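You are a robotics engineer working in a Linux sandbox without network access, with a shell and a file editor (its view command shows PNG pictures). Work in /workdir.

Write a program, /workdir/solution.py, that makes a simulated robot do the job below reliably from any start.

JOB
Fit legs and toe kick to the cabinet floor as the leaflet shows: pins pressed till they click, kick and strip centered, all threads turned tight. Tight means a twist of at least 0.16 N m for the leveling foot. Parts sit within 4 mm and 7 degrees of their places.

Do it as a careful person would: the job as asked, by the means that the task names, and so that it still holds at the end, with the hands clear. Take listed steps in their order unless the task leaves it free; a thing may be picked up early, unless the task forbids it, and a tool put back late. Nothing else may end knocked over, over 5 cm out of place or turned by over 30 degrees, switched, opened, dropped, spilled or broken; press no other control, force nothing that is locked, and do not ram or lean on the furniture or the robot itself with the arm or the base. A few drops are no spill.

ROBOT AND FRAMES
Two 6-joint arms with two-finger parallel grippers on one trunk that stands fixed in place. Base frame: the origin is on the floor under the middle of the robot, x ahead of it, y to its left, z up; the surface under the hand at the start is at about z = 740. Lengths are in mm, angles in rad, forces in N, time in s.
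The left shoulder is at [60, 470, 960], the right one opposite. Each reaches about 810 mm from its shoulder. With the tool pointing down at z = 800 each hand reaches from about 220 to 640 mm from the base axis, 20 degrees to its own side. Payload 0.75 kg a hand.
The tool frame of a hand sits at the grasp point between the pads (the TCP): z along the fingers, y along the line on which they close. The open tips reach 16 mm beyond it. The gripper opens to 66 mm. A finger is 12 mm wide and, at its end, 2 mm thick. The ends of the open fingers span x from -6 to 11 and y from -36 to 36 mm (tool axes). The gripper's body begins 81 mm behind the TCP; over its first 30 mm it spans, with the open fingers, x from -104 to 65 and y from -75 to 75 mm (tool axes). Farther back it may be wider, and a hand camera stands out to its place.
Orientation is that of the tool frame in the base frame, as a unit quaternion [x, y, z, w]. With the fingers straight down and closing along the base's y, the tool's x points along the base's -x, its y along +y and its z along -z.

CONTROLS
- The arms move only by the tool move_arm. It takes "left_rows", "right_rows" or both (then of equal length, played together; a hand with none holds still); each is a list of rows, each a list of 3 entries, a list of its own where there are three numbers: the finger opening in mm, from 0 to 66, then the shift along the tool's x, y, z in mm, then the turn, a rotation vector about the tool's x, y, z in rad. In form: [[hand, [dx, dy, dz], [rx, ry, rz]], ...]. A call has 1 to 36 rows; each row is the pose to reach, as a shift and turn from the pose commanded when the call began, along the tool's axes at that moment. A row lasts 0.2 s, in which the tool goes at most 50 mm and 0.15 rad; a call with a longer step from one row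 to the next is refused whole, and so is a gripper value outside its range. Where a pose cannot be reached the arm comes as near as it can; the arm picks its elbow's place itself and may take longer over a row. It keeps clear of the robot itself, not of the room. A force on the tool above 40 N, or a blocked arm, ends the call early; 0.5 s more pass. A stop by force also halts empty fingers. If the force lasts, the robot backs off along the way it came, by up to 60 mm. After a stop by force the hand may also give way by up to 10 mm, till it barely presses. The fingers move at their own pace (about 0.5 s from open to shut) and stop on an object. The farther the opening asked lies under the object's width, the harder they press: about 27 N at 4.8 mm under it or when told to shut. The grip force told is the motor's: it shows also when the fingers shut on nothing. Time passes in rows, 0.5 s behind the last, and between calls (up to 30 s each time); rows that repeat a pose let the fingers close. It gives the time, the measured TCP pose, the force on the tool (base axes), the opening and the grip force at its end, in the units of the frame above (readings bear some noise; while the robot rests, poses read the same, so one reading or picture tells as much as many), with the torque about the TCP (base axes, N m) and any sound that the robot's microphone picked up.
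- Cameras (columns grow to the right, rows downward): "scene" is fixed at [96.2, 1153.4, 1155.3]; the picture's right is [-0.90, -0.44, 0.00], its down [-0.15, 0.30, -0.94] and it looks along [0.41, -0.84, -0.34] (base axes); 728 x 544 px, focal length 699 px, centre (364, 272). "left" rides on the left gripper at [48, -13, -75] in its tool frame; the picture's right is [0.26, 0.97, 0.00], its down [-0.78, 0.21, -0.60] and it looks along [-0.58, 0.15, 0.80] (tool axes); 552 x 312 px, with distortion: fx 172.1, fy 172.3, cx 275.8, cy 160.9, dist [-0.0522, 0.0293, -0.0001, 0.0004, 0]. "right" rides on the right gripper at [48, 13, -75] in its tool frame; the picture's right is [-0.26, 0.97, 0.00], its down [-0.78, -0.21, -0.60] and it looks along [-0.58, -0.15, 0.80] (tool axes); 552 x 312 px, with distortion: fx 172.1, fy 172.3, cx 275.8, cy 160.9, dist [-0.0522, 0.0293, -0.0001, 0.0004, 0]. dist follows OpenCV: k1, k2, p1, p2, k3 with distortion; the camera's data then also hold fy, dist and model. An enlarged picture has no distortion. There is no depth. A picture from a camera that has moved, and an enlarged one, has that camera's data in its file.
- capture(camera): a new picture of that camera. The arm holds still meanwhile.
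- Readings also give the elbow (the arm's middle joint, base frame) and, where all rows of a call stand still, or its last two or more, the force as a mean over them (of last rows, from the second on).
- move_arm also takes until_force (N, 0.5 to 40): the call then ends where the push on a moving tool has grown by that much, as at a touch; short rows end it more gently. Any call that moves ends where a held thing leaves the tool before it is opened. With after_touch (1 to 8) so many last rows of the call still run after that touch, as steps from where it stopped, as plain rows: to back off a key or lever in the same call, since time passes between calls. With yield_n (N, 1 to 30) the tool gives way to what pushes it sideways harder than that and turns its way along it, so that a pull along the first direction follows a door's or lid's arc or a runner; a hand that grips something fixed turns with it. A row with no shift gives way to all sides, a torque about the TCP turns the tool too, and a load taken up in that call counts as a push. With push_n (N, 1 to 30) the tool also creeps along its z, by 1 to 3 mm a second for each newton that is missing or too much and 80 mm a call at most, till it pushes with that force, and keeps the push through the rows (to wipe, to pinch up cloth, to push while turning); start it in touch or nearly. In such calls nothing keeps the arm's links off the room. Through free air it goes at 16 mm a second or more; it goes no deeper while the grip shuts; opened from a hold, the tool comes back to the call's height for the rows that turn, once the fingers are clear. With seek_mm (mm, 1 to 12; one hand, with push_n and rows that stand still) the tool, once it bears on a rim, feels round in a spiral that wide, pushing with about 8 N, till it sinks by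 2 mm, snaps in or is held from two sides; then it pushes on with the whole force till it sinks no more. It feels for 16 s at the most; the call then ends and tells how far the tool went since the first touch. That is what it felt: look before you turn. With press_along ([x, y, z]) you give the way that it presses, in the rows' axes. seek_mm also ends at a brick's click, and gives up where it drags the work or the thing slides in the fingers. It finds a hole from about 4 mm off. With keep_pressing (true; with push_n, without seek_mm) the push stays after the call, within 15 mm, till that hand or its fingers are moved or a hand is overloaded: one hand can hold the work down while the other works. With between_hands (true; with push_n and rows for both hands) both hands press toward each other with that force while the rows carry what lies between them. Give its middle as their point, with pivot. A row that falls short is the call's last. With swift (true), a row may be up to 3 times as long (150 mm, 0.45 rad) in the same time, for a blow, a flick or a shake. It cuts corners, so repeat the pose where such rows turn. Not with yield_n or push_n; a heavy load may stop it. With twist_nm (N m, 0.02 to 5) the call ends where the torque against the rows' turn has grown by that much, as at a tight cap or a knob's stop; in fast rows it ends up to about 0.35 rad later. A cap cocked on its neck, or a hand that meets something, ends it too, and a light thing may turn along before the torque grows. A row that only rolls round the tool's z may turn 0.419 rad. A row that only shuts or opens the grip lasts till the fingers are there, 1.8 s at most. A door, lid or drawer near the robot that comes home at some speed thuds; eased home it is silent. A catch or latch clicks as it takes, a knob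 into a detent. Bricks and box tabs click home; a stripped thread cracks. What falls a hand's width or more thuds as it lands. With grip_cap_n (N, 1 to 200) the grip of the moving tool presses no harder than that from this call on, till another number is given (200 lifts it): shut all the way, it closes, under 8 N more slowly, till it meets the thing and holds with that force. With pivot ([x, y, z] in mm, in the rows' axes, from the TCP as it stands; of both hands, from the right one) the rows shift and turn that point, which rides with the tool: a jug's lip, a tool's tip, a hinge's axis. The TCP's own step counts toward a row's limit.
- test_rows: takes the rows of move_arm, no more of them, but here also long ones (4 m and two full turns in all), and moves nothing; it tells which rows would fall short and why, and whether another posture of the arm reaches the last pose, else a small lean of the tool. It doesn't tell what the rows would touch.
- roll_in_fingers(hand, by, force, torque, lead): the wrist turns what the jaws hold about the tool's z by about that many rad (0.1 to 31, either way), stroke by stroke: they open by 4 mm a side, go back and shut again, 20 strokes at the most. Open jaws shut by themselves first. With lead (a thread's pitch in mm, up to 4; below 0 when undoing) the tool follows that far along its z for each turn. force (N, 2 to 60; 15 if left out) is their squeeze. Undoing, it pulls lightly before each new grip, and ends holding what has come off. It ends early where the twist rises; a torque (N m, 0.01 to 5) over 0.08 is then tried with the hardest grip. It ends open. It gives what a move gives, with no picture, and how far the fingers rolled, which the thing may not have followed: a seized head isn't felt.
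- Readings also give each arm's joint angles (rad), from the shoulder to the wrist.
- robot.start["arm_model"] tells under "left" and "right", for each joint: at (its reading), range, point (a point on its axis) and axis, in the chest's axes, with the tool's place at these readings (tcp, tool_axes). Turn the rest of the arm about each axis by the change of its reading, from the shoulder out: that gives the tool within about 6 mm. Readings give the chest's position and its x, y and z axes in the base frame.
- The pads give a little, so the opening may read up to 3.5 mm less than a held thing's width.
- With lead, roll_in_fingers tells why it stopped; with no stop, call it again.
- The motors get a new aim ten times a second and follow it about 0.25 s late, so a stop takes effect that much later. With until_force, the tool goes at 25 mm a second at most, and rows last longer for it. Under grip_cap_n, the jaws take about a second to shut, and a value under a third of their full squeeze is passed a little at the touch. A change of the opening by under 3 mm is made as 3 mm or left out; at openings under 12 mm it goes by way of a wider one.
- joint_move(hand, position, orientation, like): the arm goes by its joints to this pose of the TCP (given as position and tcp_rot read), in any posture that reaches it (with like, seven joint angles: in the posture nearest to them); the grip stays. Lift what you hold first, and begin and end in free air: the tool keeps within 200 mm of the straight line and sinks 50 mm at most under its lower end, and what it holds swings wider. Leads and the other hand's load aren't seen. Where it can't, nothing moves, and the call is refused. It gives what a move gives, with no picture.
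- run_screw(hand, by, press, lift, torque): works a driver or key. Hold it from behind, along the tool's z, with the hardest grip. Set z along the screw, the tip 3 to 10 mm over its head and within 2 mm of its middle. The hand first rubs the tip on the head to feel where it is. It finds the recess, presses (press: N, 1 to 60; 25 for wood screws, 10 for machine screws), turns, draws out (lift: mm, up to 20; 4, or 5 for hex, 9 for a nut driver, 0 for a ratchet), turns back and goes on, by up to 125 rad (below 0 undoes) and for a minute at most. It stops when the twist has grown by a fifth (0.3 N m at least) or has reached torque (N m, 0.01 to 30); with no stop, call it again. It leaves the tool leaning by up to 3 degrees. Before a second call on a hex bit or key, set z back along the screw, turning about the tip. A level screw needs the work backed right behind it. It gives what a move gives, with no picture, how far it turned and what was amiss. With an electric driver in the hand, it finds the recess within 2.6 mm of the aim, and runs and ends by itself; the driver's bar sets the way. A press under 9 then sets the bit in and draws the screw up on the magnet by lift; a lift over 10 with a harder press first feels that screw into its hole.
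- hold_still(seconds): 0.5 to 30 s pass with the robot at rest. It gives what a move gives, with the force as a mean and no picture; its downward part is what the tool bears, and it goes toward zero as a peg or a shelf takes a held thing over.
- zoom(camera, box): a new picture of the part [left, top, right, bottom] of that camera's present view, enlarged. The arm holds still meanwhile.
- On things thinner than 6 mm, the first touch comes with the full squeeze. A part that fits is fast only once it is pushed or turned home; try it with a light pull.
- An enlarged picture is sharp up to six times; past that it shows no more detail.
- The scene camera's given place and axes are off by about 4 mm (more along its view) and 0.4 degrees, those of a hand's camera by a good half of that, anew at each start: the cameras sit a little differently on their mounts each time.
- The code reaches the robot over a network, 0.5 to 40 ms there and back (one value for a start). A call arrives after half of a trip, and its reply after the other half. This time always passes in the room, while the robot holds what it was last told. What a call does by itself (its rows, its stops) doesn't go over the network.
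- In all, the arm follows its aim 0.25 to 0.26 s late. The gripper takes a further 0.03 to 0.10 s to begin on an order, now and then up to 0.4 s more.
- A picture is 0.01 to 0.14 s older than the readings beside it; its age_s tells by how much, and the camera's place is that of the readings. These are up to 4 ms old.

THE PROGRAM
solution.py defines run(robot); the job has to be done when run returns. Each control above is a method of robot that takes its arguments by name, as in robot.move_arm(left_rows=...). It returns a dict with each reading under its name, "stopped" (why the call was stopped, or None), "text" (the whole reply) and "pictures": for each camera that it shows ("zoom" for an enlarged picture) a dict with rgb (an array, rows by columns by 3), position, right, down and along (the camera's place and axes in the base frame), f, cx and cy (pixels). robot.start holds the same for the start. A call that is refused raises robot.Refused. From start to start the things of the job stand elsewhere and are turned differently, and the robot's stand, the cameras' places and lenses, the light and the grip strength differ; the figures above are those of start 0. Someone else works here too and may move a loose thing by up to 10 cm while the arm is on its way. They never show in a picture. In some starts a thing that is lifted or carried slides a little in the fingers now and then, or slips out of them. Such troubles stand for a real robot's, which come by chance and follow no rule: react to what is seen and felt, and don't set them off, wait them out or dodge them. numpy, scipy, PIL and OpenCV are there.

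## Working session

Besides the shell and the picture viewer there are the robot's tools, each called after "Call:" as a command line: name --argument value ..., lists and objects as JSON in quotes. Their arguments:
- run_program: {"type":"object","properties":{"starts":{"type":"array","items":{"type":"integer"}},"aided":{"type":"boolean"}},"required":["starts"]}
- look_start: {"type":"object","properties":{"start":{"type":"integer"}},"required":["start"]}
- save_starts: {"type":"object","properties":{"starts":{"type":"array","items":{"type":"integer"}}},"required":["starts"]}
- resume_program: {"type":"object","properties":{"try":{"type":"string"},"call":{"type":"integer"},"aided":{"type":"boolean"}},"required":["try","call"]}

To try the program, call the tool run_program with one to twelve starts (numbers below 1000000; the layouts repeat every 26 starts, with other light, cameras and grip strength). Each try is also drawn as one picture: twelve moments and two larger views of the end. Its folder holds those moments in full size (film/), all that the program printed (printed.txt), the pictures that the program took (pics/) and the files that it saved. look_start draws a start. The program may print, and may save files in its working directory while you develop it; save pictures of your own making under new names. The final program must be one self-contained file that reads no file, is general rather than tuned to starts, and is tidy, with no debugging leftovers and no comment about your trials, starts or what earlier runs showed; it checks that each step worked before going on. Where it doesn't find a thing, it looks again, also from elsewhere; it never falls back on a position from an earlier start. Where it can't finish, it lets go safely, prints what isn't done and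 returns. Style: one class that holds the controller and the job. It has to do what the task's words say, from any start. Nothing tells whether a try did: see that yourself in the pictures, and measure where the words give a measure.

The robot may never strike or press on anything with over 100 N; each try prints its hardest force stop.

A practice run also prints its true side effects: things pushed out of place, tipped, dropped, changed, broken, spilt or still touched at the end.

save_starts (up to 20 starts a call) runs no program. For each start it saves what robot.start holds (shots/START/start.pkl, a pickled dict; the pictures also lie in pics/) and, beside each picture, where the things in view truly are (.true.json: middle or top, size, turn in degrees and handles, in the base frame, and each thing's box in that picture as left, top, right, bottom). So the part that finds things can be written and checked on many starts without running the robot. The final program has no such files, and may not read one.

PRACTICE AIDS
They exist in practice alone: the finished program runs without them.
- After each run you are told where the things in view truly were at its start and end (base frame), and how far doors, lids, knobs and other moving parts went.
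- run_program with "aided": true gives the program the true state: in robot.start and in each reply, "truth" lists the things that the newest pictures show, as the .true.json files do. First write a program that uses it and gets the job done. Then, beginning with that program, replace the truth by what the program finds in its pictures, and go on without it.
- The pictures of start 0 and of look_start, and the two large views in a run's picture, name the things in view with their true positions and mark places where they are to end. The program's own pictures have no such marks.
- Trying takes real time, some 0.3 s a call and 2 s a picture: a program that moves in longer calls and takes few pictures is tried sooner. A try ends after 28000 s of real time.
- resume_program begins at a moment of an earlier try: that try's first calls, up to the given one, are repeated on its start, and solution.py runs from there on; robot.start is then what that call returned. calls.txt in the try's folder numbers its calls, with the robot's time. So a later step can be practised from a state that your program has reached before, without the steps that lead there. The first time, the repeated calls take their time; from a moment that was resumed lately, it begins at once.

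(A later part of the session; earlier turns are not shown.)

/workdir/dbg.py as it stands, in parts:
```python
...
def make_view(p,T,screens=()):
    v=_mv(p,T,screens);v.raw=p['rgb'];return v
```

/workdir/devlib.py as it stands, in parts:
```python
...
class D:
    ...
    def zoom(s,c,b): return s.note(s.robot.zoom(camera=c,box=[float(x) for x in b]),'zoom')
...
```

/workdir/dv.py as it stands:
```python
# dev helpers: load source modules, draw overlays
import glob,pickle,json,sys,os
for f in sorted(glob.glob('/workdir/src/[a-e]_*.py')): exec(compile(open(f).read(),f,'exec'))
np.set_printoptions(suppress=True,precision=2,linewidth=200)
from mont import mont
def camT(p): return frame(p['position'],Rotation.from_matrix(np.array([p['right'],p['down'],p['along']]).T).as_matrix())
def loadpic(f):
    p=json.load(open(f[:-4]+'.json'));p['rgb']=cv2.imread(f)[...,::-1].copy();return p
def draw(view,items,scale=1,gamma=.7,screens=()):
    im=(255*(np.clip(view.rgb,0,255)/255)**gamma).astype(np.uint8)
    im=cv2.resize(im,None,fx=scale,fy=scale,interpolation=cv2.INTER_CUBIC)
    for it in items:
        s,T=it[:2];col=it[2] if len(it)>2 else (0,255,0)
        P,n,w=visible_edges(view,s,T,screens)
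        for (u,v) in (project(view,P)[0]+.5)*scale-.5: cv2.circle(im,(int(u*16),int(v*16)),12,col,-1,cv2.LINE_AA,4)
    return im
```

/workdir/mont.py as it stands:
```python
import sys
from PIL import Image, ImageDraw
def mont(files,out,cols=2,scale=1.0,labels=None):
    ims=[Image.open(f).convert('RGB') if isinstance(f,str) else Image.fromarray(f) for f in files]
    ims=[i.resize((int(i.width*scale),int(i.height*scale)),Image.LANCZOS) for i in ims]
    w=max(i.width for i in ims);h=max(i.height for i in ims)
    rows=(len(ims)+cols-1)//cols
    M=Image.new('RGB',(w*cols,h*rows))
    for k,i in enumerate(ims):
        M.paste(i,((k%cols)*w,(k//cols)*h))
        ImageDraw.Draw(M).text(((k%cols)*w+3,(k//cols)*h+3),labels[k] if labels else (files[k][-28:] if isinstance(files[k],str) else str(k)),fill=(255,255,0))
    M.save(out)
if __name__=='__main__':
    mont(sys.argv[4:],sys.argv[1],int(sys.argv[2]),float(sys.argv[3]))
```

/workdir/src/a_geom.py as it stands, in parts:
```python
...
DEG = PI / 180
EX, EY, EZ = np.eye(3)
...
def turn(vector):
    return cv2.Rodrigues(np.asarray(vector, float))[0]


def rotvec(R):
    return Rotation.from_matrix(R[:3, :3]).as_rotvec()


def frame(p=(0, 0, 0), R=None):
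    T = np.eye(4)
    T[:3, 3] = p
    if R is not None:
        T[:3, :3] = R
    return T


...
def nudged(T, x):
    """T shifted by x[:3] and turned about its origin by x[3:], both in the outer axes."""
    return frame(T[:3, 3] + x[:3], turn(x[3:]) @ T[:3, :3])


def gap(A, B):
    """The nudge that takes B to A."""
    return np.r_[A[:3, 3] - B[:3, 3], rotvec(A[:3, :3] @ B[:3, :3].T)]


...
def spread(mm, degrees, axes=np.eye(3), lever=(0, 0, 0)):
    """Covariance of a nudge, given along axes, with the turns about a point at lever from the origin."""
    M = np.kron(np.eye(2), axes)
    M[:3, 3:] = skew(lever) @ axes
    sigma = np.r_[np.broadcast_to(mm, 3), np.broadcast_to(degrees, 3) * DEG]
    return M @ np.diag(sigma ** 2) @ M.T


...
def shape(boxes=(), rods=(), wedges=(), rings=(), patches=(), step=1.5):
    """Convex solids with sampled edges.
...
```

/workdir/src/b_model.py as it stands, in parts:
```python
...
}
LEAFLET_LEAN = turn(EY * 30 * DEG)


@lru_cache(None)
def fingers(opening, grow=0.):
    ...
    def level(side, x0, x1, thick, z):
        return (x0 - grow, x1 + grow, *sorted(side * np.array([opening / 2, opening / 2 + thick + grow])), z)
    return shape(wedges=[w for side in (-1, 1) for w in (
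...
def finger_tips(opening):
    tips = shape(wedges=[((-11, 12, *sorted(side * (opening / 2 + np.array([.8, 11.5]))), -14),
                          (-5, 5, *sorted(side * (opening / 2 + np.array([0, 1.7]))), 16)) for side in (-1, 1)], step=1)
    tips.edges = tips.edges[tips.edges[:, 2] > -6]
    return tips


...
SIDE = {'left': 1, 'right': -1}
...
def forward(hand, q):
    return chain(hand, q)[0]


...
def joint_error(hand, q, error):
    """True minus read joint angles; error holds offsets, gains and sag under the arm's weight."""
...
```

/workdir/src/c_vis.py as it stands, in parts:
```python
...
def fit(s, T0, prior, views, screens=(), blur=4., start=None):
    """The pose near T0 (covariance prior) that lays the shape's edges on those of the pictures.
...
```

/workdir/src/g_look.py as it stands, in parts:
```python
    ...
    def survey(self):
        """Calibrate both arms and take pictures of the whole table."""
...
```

```bash
cd /workdir && cat src/g_look.py; ls runs | tail -20
```

```text
    # ------------------------------------------------------------ looking

    def snap(self, hand, box):
        """An enlarged picture of a part of the hand camera's view."""
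        arm = self.arms[hand]
        picture = self.robot.zoom(camera=hand, box=[float(b) for b in box])['pictures']['zoom']
        axes = Rotation.from_matrix(np.transpose([picture['right'], picture['down'], picture['along']]))
        arm.read = frame(picture['position'], axes.as_matrix()) @ inv(arm.given_mount)
        arm.q = inverse(hand, arm.read)
        view = make_view(picture, None)
        view.hand, view.q, view.width = hand, arm.q, int(round(arm.width))
        self.locate(view)
        return view

    def locate(self, view):
        """Give a view its camera pose, as far as the arm's errors are known by now."""
        view.tool = self.pose_at(view.hand, view.q)
        view.T = view.tool @ self.arms[view.hand].mount
        view.screens = [(fingers(view.width, 1.5), view.tool)]

    def look(self, hand, points, margin=10.):
        """A picture enlarged around world points, with a margin in mm."""
        lens = self.arms[hand].lens
        uv, depth = project(Record(T=self.tool(hand) @ self.arms[hand].mount, f=lens.f, centre=lens.centre), points)
        pad = margin * lens.f / np.maximum(depth[:, None], 40)
        low, high = np.clip((uv - pad).min(0), 0, lens.size), np.clip((uv + pad).max(0), 0, lens.size)
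        half = lens.size / 2 * np.clip(((high - low) / lens.size).max(), 1 / 5.5, 1)
        middle = np.clip((low + high) / 2, half, lens.size - half)
        return self.snap(hand, [*(middle - half), *(middle + half)])

    def viewpoint(self, hand, aim, reach, R):
        """The tool pose with axes R from which aim shows just above the finger tips, reach away."""
        sight = R @ unit([-.2, .08 * SIDE[hand], 1])
        return frame(aim - sight * reach - R @ self.arms[hand].mount[:3, 3], R)

    def overlook(self, hand, aim, reach=330., yaw=0., tilt=0., roll=0.):
        """Go to look down on a point, leaning more where the arm is short, and take a wide picture."""
        away = np.asarray(aim) - shoulder(hand)
        outward = np.cross(unit(away * [1, 1, 0]), EZ)
        for lean in np.array([0, 8, 16, 24, 32, 40, -10, -20]) * DEG:
            goal = self.viewpoint(hand, aim, reach, turn(outward * lean) @ pointing(yaw, tilt, roll))
            if self.joints_for(hand, goal) is not None and self.clearance(apply(goal, self.bulk(hand))) > 25:
                self.travel(hand, goal)
                size = self.arms[hand].lens.size
                return self.snap(hand, size[[0, 1, 0, 1]] * [.24, 0, .76, .52])
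        return None

    # ------------------------------------------------------------ calibration

    def measure_fingers(self, hand):
        """Fix the camera's place on the hand by where it sees the finger tips."""
        arm = self.arms[hand]
        view = self.look(hand, apply(self.tool(hand), [[0, -36, 8], [0, 36, 8]]), 14)
        view.T, view.screens = arm.given_mount, []
        tips = fit(finger_tips(arm.width), frame(), spread(1.6, .01), [view], blur=9)
        if tips.score > .45:
            arm.mount = arm.finger_mount = moved(arm.given_mount, -tips.T[:3, 3])
        return tips.score > .45

    def panel_guesses(self, view):
        """Poses of the panel that would explain a blue label in the view."""
        r, g, b = np.moveaxis(view.rgb + 1, 2, 0)
        blue = cv2.morphologyEx(((b > 1.15 * r) & (b > .95 * g)).astype(np.uint8), cv2.MORPH_CLOSE, np.ones((3, 3)))
        for contour in cv2.findContours(blue, cv2.RETR_EXTERNAL, cv2.CHAIN_APPROX_NONE)[0]:
            middle, size, angle = cv2.minAreaRect(on_plane(view, contour[:, 0], PANEL_TOP)[:, :2].astype(np.float32))
            if 95 < max(size) < 175 and 10 < min(size) < 34:
                for half in (0, PI):
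                    R = turn(EZ * (angle * DEG + half + (size[0] < size[1]) * PI / 2))
                    yield frame([*middle, PANEL_TOP], R) @ frame([0, -62, 0])

    def sight_panel(self, view):
        """Find the panel in a view however wrong the arm reads, and learn the arm's errors from it."""
        panel, loose = SHAPES['panel'], spread(40, 8)
        best = fit(panel, self.panel.T, loose, [view], blur=12) if self.panel else Record(score=0)
        for guess in self.panel_guesses(view):
            for tilt in np.array([(0, 0), (4, 0), (-4, 0), (0, 4), (0, -4), (5, 5), (-5, 5), (5, -5), (-5, -5)]) * DEG:
                if best.score < .62:
                    start = nudged(guess @ frame([0, 62, 0]), np.r_[0, 0, 0, tilt, 0]) @ frame([0, -62, 0])
                    best = max(best, fit(panel, start, loose, [view], blur=14), key=lambda found: found.score)
        if best.score < .55 or best.seen < 120:
            return False
        if self.panel is None:
            self.panel = Record(kind='panel', T=upright(best.T, PANEL_TOP), fitted=True)
            self.things.append(self.panel)
        noise = best.cov + spread(.5, .07, lever=view.T[:3, 3] - best.T[:3, 3])
        self.sightings.append((view.hand, view.q, inv(view.T) @ best.T, np.linalg.cholesky(np.linalg.inv(noise)).T))
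        self.solve_errors()
        return True

    def solve_errors(self):
        """The joint errors, camera turns and panel pose that best explain all sightings of the panel."""
        scale = np.r_[2, 2, 2, 4, 4, 4, np.full(6, .5), np.full(6, .25), np.full(3, .25)] * DEG
        tips, panel = frame([0, 0, 16]), self.panel.T

        def unpack(x):
            for arm, part in zip(self.arms.values(), x[3:].reshape(2, -1) * scale):
                arm.error = part[:18]
                arm.mount = tips @ frame(R=turn(part[18:])) @ inv(tips) @ arm.finger_mount
            self.panel.T = nudged(panel, np.r_[x[:2], 0, 0, 0, x[2] * DEG])

        def misfit(x):
            unpack(x)
            return np.concatenate([x[3:]] + [
                weight @ gap(self.pose_at(hand, q) @ self.arms[hand].mount @ seen, self.panel.T)
                for hand, q, seen, weight in self.sightings])

        unpack(least_squares(misfit, np.zeros(3 + 2 * len(scale)), loss='soft_l1', f_scale=2., max_nfev=15).x)

    def calibrate(self, hand):
        """Look at the panel from several postures; returns the views."""
        side, views, good = SIDE[hand], [], 0
        for aim in ((430, 130), (380, 60), (380, 220), (480, 130), (330, 130), (430, -40), (430, 320)):
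            if self.panel is None:
                views.append(self.overlook(hand, [*aim, TABLE], 350, -.6 * side))
                if views[-1] and not self.sight_panel(views[-1]):
                    self.sight_panel(self.snap(hand, [0, 0, *self.arms[hand].lens.size]))
        if self.panel is None:
            raise Trouble('the panel was not found')
        for yaw, tilt, roll, reach in ((-50, 0, 0, 330), (5, 10, -22, 300), (-110, 18, 12, 300), (-165, -10, 20, 300),
                                       (-70, -15, 0, 300), (-30, 25, 15, 320), (-90, 5, -15, 330), (-10, 0, 0, 330)):
            if good < 5:
                aim = self.panel.T[:3, 3] + [15, 20 * side, 0]
                views.append(self.overlook(hand, aim, reach, yaw * DEG * side, tilt * DEG, roll * DEG * side))
                good += bool(views[-1]) and self.sight_panel(views[-1])
        if good < 3:
            raise Trouble('the %s hand could not be calibrated' % hand)
        return [view for view in views if view]

    def sweep(self, hand, spots):
        views = [self.overlook(hand, [*spot, TABLE]) for spot in spots]
        return [view for view in views if view]

    def survey(self):
        """Calibrate both arms and take pictures of the whole table."""
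        views = []
        self.park('right')
        for hand, spots in (('left', ((560, 150), (700, 230), (740, 530), (590, 560), (440, 560), (300, 540))),
                            ('right', ((560, -20), (700, -200), (560, -260), (430, -260), (300, -240)))):
            self.overlook(hand, [420, 420 * SIDE[hand], TABLE])
            if not self.measure_fingers(hand):
                self.overlook(hand, [330, 300 * SIDE[hand], TABLE], yaw=-SIDE[hand])
                self.measure_fingers(hand)
            self.set_fingers(hand, 0)
            views += self.calibrate(hand) + self.sweep(hand, spots)
            self.park(hand)
        for view in views:
            self.locate(view)
        return views

002_start0
003_start3
004_start3
005_start3
006_start3
007_start3
008_start3
009_start3
010_start3
011_start0
011_start10
011_start2
011_start5
```

```bash
cd /workdir && ls runs/011_start0 runs/011_start0/pics | head -80; cat runs/011_start0/log.txt; cat runs/011_start0/printed.txt | tail -30 | cut -c1-300
```

```text
runs/011_start0:
calls.txt
film
film.png
log.txt
pics
printed.txt
solution.py
survey.pkl

runs/011_start0/pics:
000_left.json
000_left.png
000_right.json
000_right.png
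000_scene.json
000_scene.png
004_zoom.json
004_zoom.png
005_zoom.json
005_zoom.png
007_zoom.json
007_zoom.png
008_zoom.json
008_zoom.png
012_zoom.json
012_zoom.png
014_zoom.json
014_zoom.png
017_zoom.json
017_zoom.png
020_zoom.json
020_zoom.png
023_zoom.json
023_zoom.png
027_zoom.json
027_zoom.png
029_zoom.json
029_zoom.png
032_zoom.json
032_zoom.png
034_zoom.json
034_zoom.png
036_zoom.json
036_zoom.png
039_zoom.json
039_zoom.png
041_zoom.json
041_zoom.png
044_zoom.json
044_zoom.png
045_zoom.json
045_zoom.png
049_zoom.json
049_zoom.png
052_zoom.json
052_zoom.png
056_zoom.json
056_zoom.png
058_zoom.json
058_zoom.png
061_zoom.json
061_zoom.png
063_zoom.json
063_zoom.png
066_zoom.json
066_zoom.png
068_zoom.json
068_zoom.png
070_zoom.json
070_zoom.png
072_zoom.json
072_zoom.png
[    21] sight left True [ 0.  -0.   0.   0.8  0.3  0. ]
[    25] sight left True [ 0.  -0.1  0.1  0.7  0.2 -0.9]
[    31] sight left True [-0.  -0.5  0.8  0.6  0.1 -1. ]
[    39] sight left True [ 0.   1.2 -0.4  0.8 -0.1 -1.6]
[    46] sight left True [ 0.1  1.2  0.   0.9 -0.  -1.2]
[    55] sight left True [ 0.   1.3  0.1  1.  -0.  -1.4]
[    93] sight right True [-0.8 -0.1  0.1  1.7 -0.9  1.4]
[   100] sight right True [-0.4 -0.2  0.7  1.2 -1.6  2.3]
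[   110] sight right True [-0.4 -0.2  1.2  0.9 -1.7  2.9]
[   117] sight right True [-0.4 -0.1  1.3  1.1 -1.7  2.8]
[   127] sight right True [-0.4  0.   0.9  1.1 -1.5  2.8]
[   151] clock 79.5 panel [414.3 202.5 758. ] -93.76911085603525
[   151] left [-0.8  1.3  0.1  1.   0.  -1.9 -0.4 -0.  -0.3  0.2  0.   0.1  0.  -0.1 -0.1 -0.   0.   0. ] [-4.9 -3.1  2.3]
[   151] right [-0.4  0.   0.9  1.1 -1.5  2.8  0.1 -0.   0.  -0.2  0.5  0.1 -0.  -0.1  0.   0.  -0.  -0. ] [-4.8  1.3  1. ]
[   151] left [ 1.6 -0.3  0.2  0.4  1.8  0. ]
[   151] left [ 1.  -1.2 -0.3  1.5  1.7 -1. ]
[   151] left [3.6 1.  1.  0.2 3.5 1.5]
[   151] left [-1.1 -1.7  1.4  1.7 -1.7  0.2]
[   151] left [-3.9 -0.6 -0.1  2.3 -4.6  0.4]
[   151] left [ 0.4 -1.2  0.1  1.8  1.4 -0. ]
[   151] right [ 0.6  1.1  0.2 -1.3  1.2  0.1]
[   151] right [ 1.7 -0.9 -0.   0.3  1.3 -0.6]
[   151] right [-1.2  0.6  0.6 -0.  -1.9 -1.5]
[   151] right [-3.2  0.6  0.3 -2.5 -4.5  0. ]
[   151] right [ 0.5  1.3  0.7 -1.8  1.5  0. ]
```

```bash
cd /workdir && cat > t1.py <<'E'
exec(open('dv.py').read())
ims=[]
for st,names in (('011_start0',('005','045')),('011_start2',('005',))):
  for n in names:
    p=loadpic(f'runs/{st}/pics/{n}_zoom.png')
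    S=pickle.load(open(f'runs/{st}/survey.pkl','rb'))
    hand='left' if n=='005' else 'right'
    v=make_view(p,S['arms'][hand]['given_mount'])
    tips=fit(finger_tips(65.9), frame(), spread(1.6, .01), [v], blur=9)
    print(st,n,tips.T[:3,3],tips.score,v.f)
    ims.append(draw(v,[(finger_tips(65.9),frame(),(255,0,0)),(finger_tips(65.9),tips.T)],2))
cv2.imwrite('tmp/a.png',np.vstack(ims)[...,::-1])
E
python3 t1.py; cat fing.py
```

```text
011_start0 005 [0.43 1.33 5.72] 0.425179668721904 535.8
011_start0 045 [ 4.27 -1.39 -1.23] 0.7889443610192769 531.5
from dv import *
st=pickle.load(open('shots/3/start.pkl','rb'))
def rp(r,h): return frame(r[h+'_position'],Rotation.from_quat(r[h+'_tcp_rot']).as_matrix())
M=inv(rp(st,'left'))@camT(st['pictures']['left'])
def mkf(p,w):
    w=w/2+p['w']
    s=shape(wedges=[((p['xc'],p['xd'],*sorted([s*(w+p['v']),s*(w+p['u'])]),-14),(-p['a'],p['a'],*sorted([s*w,s*(w+p['t'])]),16)) for s in(-1,1)],step=1)
    s.edges=s.edges[s.edges[:,2]>-13.9];return s
p=dict(a=5,t=2,xc=-14,xd=14,u=12,w=0,v=0)
V=[(make_view(loadpic(f),M),w) for f,w in(('runs/009_start3/pics/070_zoom.png',66),('runs/009_start3/pics/072_zoom.png',30),('runs/004_start3/pics/003_zoom.png',66),('runs/006_start3/pics/048_zoom.png',66))]
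pr=spread(3,.05)
def sc(p,bl=2):
    R=[fit(mkf(p,w),frame([.7,.8,.3]),pr,[v],blur=bl,start=T0) for v,w in V];return np.mean([r.score for r in R])-.02*np.std([r.T[:3,3] for r in R],0).sum(),R
T0=frame([.7,.8,.3]);best,R=sc(p,8);T0=R[0].T;best,R=sc(p)
for steps in([-3,-2,-1,1,2,3],[-1,-.5,.5,1],[-.6,-.3,.3,.6],[-.15,.15]):
    for k in p:
        p0=p[k]
        for d in steps:
            if k=='w' or k in 'atv' and abs(d)>.6:continue
            q=dict(p);q[k]=p0+d;c,Q=sc(q)
            if c>best: best,R,p=c,Q,q;T0=R[0].T
print(best,p,[r.T[:3,3] for r in R])
mont([draw(v,[(mkf(p,w),r.T)],1.5,.5) for (v,w),r in zip(V,R)][:2],'tmp/a.png',2)Traceback (most recent call last):
  File "/workdir/t1.py", line 5, in <module>
    p=loadpic(f'runs/{st}/pics/{n}_zoom.png')
  File "<string>", line 8, in loadpic
FileNotFoundError: [Errno 2] No such file or directory: 'runs/011_start2/pics/005_zoom.json'
```

View /workdir/tmp/a.png

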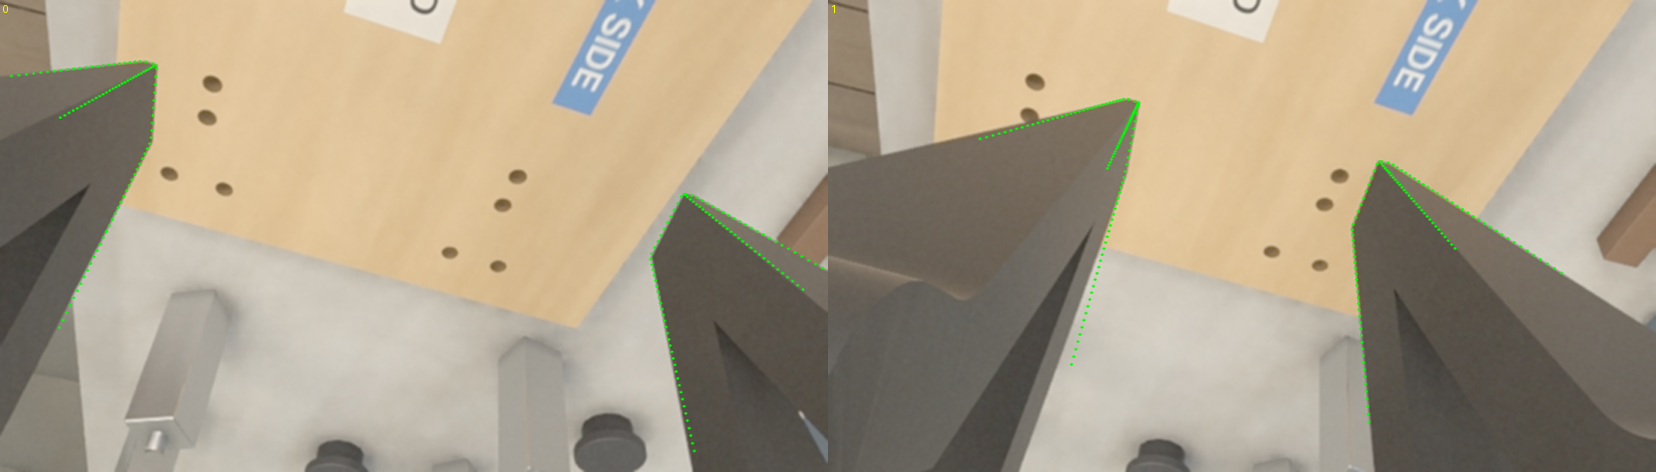

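```bash
cd /workdir && cat > t1.py <<'E'
exec(open('dv.py').read())
ims=[]
for st in ('011_start0','011_start2','011_start5','011_start10'):
  S=pickle.load(open(f'runs/{st}/survey.pkl','rb'))
  for f in sorted(glob.glob(f'runs/{st}/pics/*zoom.png')):
    p=loadpic(f)
    if not(400<p['f']<700): continue
    hand='left' if p['position'][1]>100 else 'right'
    v=make_view(p,S['arms'][hand]['given_mount'])
    tips=fit(finger_tips(65.9), frame(), spread(1.6, .01), [v], blur=9)
    print(f,hand,tips.T[:3,3],tips.score,v.f,np.sqrt(np.diag(tips.cov))[:3])
    ims.append(draw(v,[(finger_tips(65.9),frame(),(255,0,0)),(finger_tips(65.9),tips.T)],1))
mont(ims,'tmp/a.png',3)
E
python3 t1.py; grep -h "^\[.*\] \(left\|right\) \[.*\] \[" runs/011*/log.txt | sed 's/.*\] \[/[/'
```

```text
runs/011_start0/pics/005_zoom.png left [0.43 1.33 5.72] 0.425179668721904 535.8 [0.11 0.06 0.27]
runs/011_start0/pics/008_zoom.png left [ 4.05  2.79 -2.65] 0.6771118522572429 535.8 [0.07 0.04 0.2 ]
runs/011_start0/pics/045_zoom.png right [ 4.27 -1.39 -1.23] 0.7889443610192769 531.5 [0.05 0.04 0.14]
runs/011_start2/pics/004_zoom.png left [-1.05  0.18  0.78] 0.7099806596447115 534.6 [0.06 0.04 0.15]
runs/011_start2/pics/040_zoom.png right [2.65 0.89 2.24] 0.30962093782243566 542.3 [0.13 0.13 0.32]
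runs/011_start2/pics/043_zoom.png right [ 4.33  2.81 -1.65] 0.8395690626150103 542.3 [0.05 0.04 0.13]
runs/011_start5/pics/004_zoom.png left [ 2.5  -1.38 -0.01] 0.7237851017419611 533.2 [0.05 0.04 0.15]
runs/011_start5/pics/041_zoom.png right [ 4.08 -2.59 -0.43] 0.7550321450696512 535.8 [0.05 0.04 0.14]
runs/011_start10/pics/004_zoom.png left [ 4.16 -2.    1.2 ] 0.7160045253019068 534.9 [0.05 0.04 0.16]
runs/011_start10/pics/041_zoom.png right [2.59 0.69 3.15] 0.7560236654018337 537.7 [0.06 0.04 0.16]
[-4.9 -3.1  2.3]
[-4.8  1.3  1. ]
[-5.2  2.  -2. ]
[-3.4 -0.8 -4. ]
[ 0.4 -0.2 -1.1]
[-4.7 -2.9  1.4]
[-3.3  1.5 -0.4]
[-4.6  2.4  0.2]
```

View /workdir/tmp/a.png

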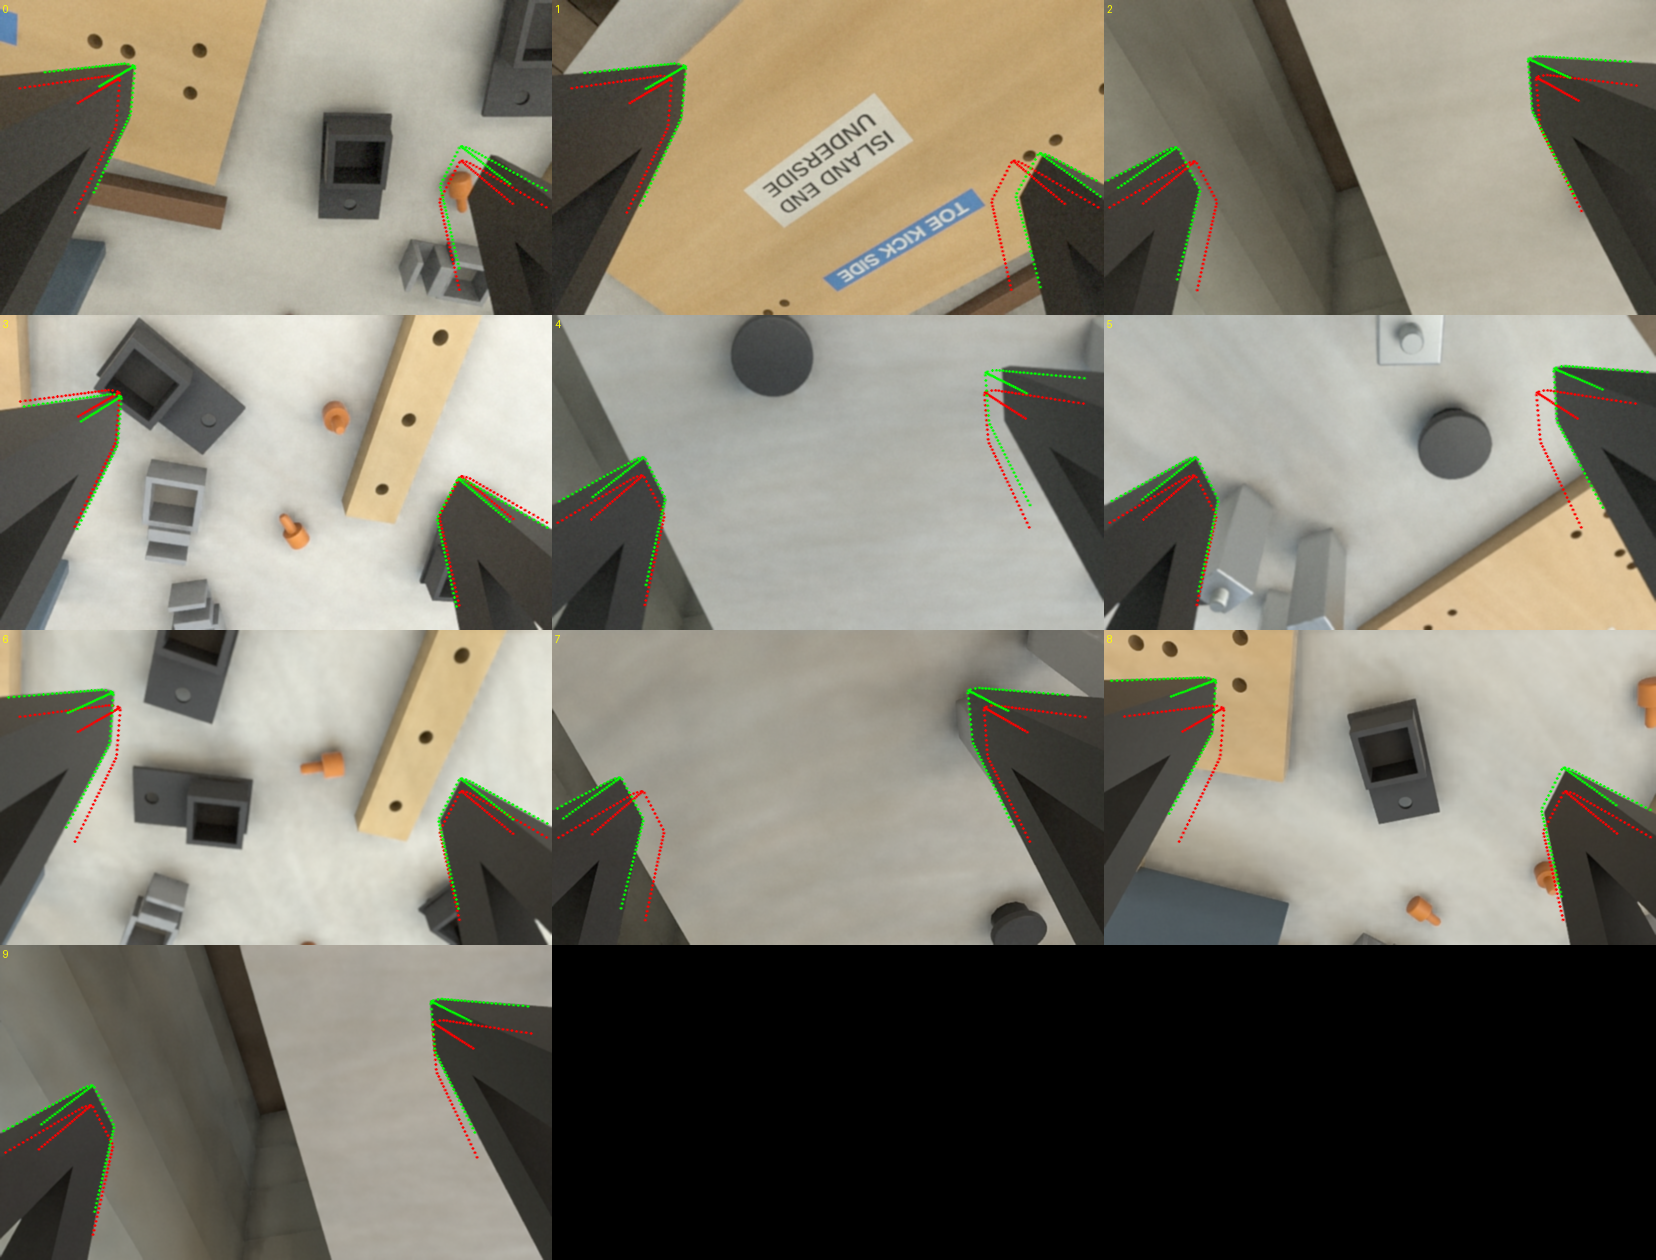

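```bash
cd /workdir && cat > t2.py <<'E'
exec(open('dv.py').read())
from scipy.optimize import least_squares
for st in ('011_start0','011_start2','011_start5','011_start10'):
  S=pickle.load(open(f'runs/{st}/survey.pkl','rb'))
  print(st)
  for hand in SIDE:
    A=S['arms'][hand];print(hand,A['given_mount'][:3,3],np.degrees(rotvec(A['given_mount'])),A['lens'].f,A['lens'].centre)
    sg=[s for s in S['sightings'] if s[0]==hand]
    for free in (0,1,2):
      scale=np.r_[2,2,2,4,4,4,np.full(6,.5),np.full(6,.25),np.full(3,.25)]*DEG
      scale=np.r_[scale,np.full(3,(.001,30,.001)[free]),(1e-6,1e-6,.1)[free]]
      def un(x):
        p=x[3:]*scale
        M=frame(p[21:24])@frame([0,0,16])@frame(R=turn(p[18:21]))@frame([0,0,-16])@A['finger_mount']
        return p[:18],M,nudged(S['panel'],np.r_[x[:2],0,0,0,x[2]*DEG]),p[24]
      def res(x,raw=False):
        e,M,P,k=un(x);o=[]
        for h,q,seen,w in sg:
            seen=seen.copy();seen[2,3]*=1+k
            g=gap(forward(h,q+joint_error(h,q,e))@M@seen,P);o.append(g*[1,1,1,57.3,57.3,57.3] if raw else w@g)
        return np.array(o) if raw else np.concatenate([x[3:]]+o)
      r=least_squares(res,np.zeros(3+len(scale)))
      e,M,P,k=un(r.x)
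      print('  free',free,'cost',round(r.cost,1),'rms',np.sqrt((res(r.x,True)**2).mean(0)),'dM',(M-A['finger_mount'])[:3,3],'k',round(k,3),'P',P[:2,3],np.degrees(e[:6]))
E
python3 t2.py; for s in 0 2 5 10; do python3 -c "
import json,glob
for t in json.load(open(glob.glob('shots/$s/pics/*scene.true.json')[0])) if 0 else []: pass
d=json.load(open(glob.glob('shots/$s/pics/*scene.true.json')[0]));d=d if isinstance(d,list) else list(d.values())[0]
print([t for t in d if 'panel' in str(t).lower()][:1])"; done
```

```text
011_start0
left [ 48.09 -12.79 -75.49] [-31.21 -23.89  72.45] 172.1 [275.8 160.9]
  free 0 cost 30.0 rms [1.04 0.77 0.45 0.13 0.27 0.06] dM [-0.91 -0.28 -0.4 ] k -0.0 P [411.89 197.75] [-0.09  1.3   0.15  0.98 -0.04 -1.45]
  free 1 cost 3.3 rms [0.22 0.19 0.14 0.06 0.07 0.05] dM [ 2.75 -0.57  2.46] k 0.0 P [407.59 200.45] [-0.01 -0.48  0.28  0.93  0.31 -1.3 ]
  free 2 cost 13.1 rms [0.44 0.45 0.26 0.06 0.11 0.09] dM [-0.43 -0.33 -0.15] k -0.017 P [410.57 200.18] [-0.16  1.45  0.29  0.95 -0.55 -1.42]
right [ 47.05  12.47 -75.36] [-25.88 -33.35 100.88] 172.1 [275.8 160.9]
  free 0 cost 10.0 rms [0.62 0.4  0.22 0.07 0.2  0.04] dM [-0.5  -0.07 -0.25] k -0.0 P [411.51 208.83] [ 0.07  0.52 -0.61  0.59 -0.73  3.9 ]
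  free 1 cost 2.5 rms [0.07 0.13 0.26 0.09 0.06 0.02] dM [ 1.66  0.26 -0.16] k 0.0 P [413.26 204.39] [-0.    0.14  0.01  0.65 -1.02  3.74]
  free 2 cost 3.2 rms [0.19 0.14 0.27 0.08 0.07 0.03] dM [-0.19 -0.04 -0.1 ] k -0.011 P [414.31 203.87] [-0.01  0.46 -0.21  0.57 -1.13  3.9 ]
011_start2
left [ 47.52 -13.02 -75.43] [-31.07 -24.06  72.35] 172.1 [275.8 160.9]
  free 0 cost 26.3 rms [1.12 0.68 0.22 0.07 0.22 0.03] dM [-0.67  0.05 -0.36] k -0.0 P [423.52 104.48] [ 0.12  1.86 -1.01 -3.92  1.5   0.27]
  free 1 cost 2.9 rms [0.16 0.23 0.25 0.04 0.06 0.02] dM [ 2.63 -0.73 -0.31] k -0.0 P [420.16 109.51] [ 0.01  0.62 -0.29 -3.92  1.3   0.46]
  free 2 cost 4.2 rms [0.21 0.25 0.21 0.04 0.07 0.03] dM [-0.24  0.01 -0.13] k -0.017 P [422.35 108.78] [ 0.01  1.77 -0.55 -3.94  0.93  0.41]
right [ 49.08  13.14 -76.02] [-25.69 -33.47 100.86] 172.1 [275.8 160.9]
  free 0 cost 42.0 rms [1.47 0.82 0.53 0.19 0.39 0.07] dM [-0.52 -0.18 -0.28] k -0.0 P [423.09 109.78] [ 0.17  0.67 -1.46 -0.19 -1.74 -1.21]
  free 1 cost 1.9 rms [0.23 0.09 0.19 0.05 0.08 0.02] dM [4.28 0.28 0.13] k -0.0 P [422.07 100.69] [ 0.   -0.3   0.31  0.11 -2.47 -2.17]
  free 2 cost 4.9 rms [0.41 0.31 0.15 0.03 0.11 0.03] dM [ 0.09 -0.06  0.04] k -0.025 P [425.7  100.03] [-0.06  0.34 -0.2  -0.   -2.78 -1.75]
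011_start5
left [ 47.65 -12.63 -75.27] [-31.15 -23.94  72.36] 172.1 [275.8 160.9]
  free 0 cost 21.7 rms [0.99 0.54 0.3  0.11 0.25 0.03] dM [-0.8   0.05 -0.4 ] k -0.0 P [395.77  85.65] [ 0.12  1.46 -0.89 -0.67  0.27  0.72]
  free 1 cost 1.2 rms [0.13 0.15 0.03 0.02 0.05 0.03] dM [ 2.69 -0.1   1.19] k -0.0 P [392.27  90.95] [ 0.01 -0.26 -0.11 -0.71  0.33  0.79]
  free 2 cost 6.8 rms [0.44 0.37 0.09 0.04 0.07 0.05] dM [-0.34  0.01 -0.17] k -0.015 P [395.7   89.93] [-0.06  1.44 -0.51 -0.69 -0.16  0.75]
right [ 48.21  11.85 -75.68] [-25.68 -33.39 100.92] 172.1 [275.8 160.9]
  free 0 cost 29.0 rms [1.19 0.41 0.49 0.16 0.39 0.04] dM [-0.44 -0.21 -0.24] k -0.0 P [397.75 103.69] [-0.1   1.44 -2.06  3.26 -1.87  0.05]
  free 1 cost 6.1 rms [0.4  0.09 0.19 0.03 0.17 0.07] dM [ 3.45 -0.74  0.37] k 0.0 P [395.48  98.88] [ 0.04  0.36 -0.97  3.35 -2.12 -0.51]
  free 2 cost 13.1 rms [0.7  0.49 0.26 0.06 0.23 0.05] dM [ 0.08 -0.15  0.02] k -0.016 P [397.78  99.36] [ 0.02  1.38 -1.48  3.28 -2.36 -0.05]
011_start10
left [ 47.32 -12.95 -75.83] [-31.19 -23.94  72.39] 172.1 [275.8 160.9]
  free 0 cost 17.2 rms [0.76 0.51 0.26 0.11 0.26 0.02] dM [-1.13  0.08 -0.52] k -0.0 P [395.67 157.6 ] [ 0.05  0.8  -0.03  1.    0.33 -4.81]
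  free 1 cost 2.7 rms [0.11 0.04 0.11 0.09 0.09 0.02] dM [ 2.2  -0.59  0.15] k 0.0 P [392.68 160.99] [-0.01 -0.3   0.31  0.96  0.4  -4.81]
  free 2 cost 5.5 rms [0.24 0.22 0.19 0.08 0.1  0.02] dM [-0.57  0.03 -0.26] k -0.015 P [394.73 160.74] [-0.06  0.91  0.27  0.97 -0.11 -4.86]
right [ 48.53  13.52 -75.38] [-25.67 -33.44 100.83] 172.1 [275.8 160.9]
  free 0 cost 37.1 rms [1.33 0.82 0.48 0.18 0.39 0.04] dM [-1.1  -0.17 -0.55] k -0.0 P [408.65 160.57] [ 0.31  1.07 -0.71 -4.29  0.12  3.34]
  free 1 cost 2.1 rms [0.1  0.07 0.12 0.07 0.06 0.01] dM [3.36 0.75 0.79] k 0.0 P [412.22 153.71] [ 0.02  0.42 -0.36 -4.22  0.03  3.25]
  free 2 cost 4.0 rms [0.33 0.11 0.13 0.06 0.08 0.02] dM [-0.35 -0.05 -0.18] k -0.022 P [414.75 152.95] [-0.01  1.59 -0.7  -4.27 -0.3   3.4 ]Traceback (most recent call last):
  File "<string>", line 5, in <module>
    print([t for t in d if 'panel' in str(t).lower()][:1])
                      ^
TypeError: 'float' object is not iterable
Traceback (most recent call last):
  File "<string>", line 5, in <module>
    print([t for t in d if 'panel' in str(t).lower()][:1])
                      ^
TypeError: 'float' object is not iterable
Traceback (most recent call last):
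  File "<string>", line 5, in <module>
    print([t for t in d if 'panel' in str(t).lower()][:1])
                      ^
TypeError: 'float' object is not iterable
Traceback (most recent call last):
  File "<string>", line 5, in <module>
    print([t for t in d if 'panel' in str(t).lower()][:1])
                      ^
TypeError: 'float' object is not iterable
```

```bash
cd /workdir && python3 - <<'E'
import re
s=open('src/b_model.py').read()
s=s.replace('''LEAFLET_LEAN = turn(EY * 30 * DEG)
''','''LEAFLET_LEAN = turn(EY * 30 * DEG)
PAD_X = 3.
''')
s=s.replace('''        return (x0 - grow, x1 + grow, *sorted(''','''        return (PAD_X + x0 - grow, PAD_X + x1 + grow, *sorted(''')
s=s.replace('''    tips = shape(wedges=[((-11, 12, *sorted(side * (opening / 2 + np.array([.8, 11.5]))), -14),
                          (-5, 5, *sorted(side * (opening / 2 + np.array([0, 1.7]))), 16)) for side in (-1, 1)], step=1)''',
'''    tips = shape(wedges=[((PAD_X - 11, PAD_X + 12, *sorted(side * (opening / 2 + np.array([.8, 11.5]))), -14),
                          (PAD_X - 5, PAD_X + 5, *sorted(side * (opening / 2 + np.array([0, 1.7]))), 16))
                         for side in (-1, 1)], step=1)''')
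open('src/b_model.py','w').write(s)
E
cat > t1.py <<'E'
exec(open('dv.py').read())
ims=[]
for st in ('011_start0','011_start2','011_start5','011_start10'):
  S=pickle.load(open(f'runs/{st}/survey.pkl','rb'))
  for f in sorted(glob.glob(f'runs/{st}/pics/*zoom.png')):
    p=loadpic(f)
    if not(400<p['f']<700): continue
    hand='left' if p['position'][1]>100 else 'right'
    v=make_view(p,S['arms'][hand]['given_mount'])
    R=[fit(finger_tips(65.9), frame(), spread(2.5, .2,lever=(0,0,16)), [v], blur=9,start=frame([x,y,0])) for x in(-2.5,0,2.5) for y in (-2.5,0,2.5)]
    tips=max(R,key=lambda r:r.score)
    print(f,hand,tips.T[:3,3],np.degrees(rotvec(tips.T)),np.array([r.score for r in R]))
    ims.append(draw(v,[(finger_tips(65.9),tips.T)],1))
mont(ims,'tmp/a.png',3)
E
python3 t1.py
```

```text
runs/011_start0/pics/005_zoom.png left [ 1.36  2.88 -3.63] [-0.28 -0.01  0.03] [0.33 0.44 0.78 0.31 0.78 0.78 0.24 0.78 0.78]
runs/011_start0/pics/008_zoom.png left [ 1.36  2.87 -3.65] [-0.3  -0.    0.03] [0.29 0.56 0.81 0.29 0.81 0.81 0.22 0.81 0.81]
runs/011_start0/pics/045_zoom.png right [ 1.24 -1.31 -1.15] [0.21 0.04 0.14] [0.82 0.82 0.71 0.82 0.82 0.82 0.82 0.82 0.49]
runs/011_start2/pics/004_zoom.png left [-4.08  0.08  0.82] [-0.1  -0.06 -0.24] [0.77 0.77 0.77 0.53 0.77 0.77 0.22 0.26 0.17]
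runs/011_start2/pics/040_zoom.png right [ 1.35  2.86 -1.61] [0.2  0.04 0.05] [0.32 0.79 0.79 0.5  0.79 0.79 0.15 0.79 0.79]
runs/011_start2/pics/043_zoom.png right [ 1.3   2.88 -1.59] [0.22 0.09 0.06] [0.38 0.87 0.87 0.58 0.87 0.87 0.23 0.87 0.87]
runs/011_start5/pics/004_zoom.png left [-0.52 -1.38  0.01] [-0.26 -0.    0.14] [0.85 0.85 0.85 0.85 0.85 0.85 0.85 0.85 0.85]
runs/011_start5/pics/041_zoom.png right [ 1.03 -2.5  -0.34] [0.24 0.07 0.08] [0.78 0.78 0.32 0.78 0.78 0.33 0.78 0.78 0.57]
runs/011_start10/pics/004_zoom.png left [ 1.32 -1.9   0.51] [-0.34  0.03  0.22] [0.9  0.9  0.42 0.9  0.9  0.9  0.9  0.9  0.9 ]
runs/011_start10/pics/041_zoom.png right [-0.43  0.72  3.16] [ 0.33 -0.01 -0.07] [0.86 0.86 0.86 0.86 0.86 0.86 0.53 0.86 0.86]
```

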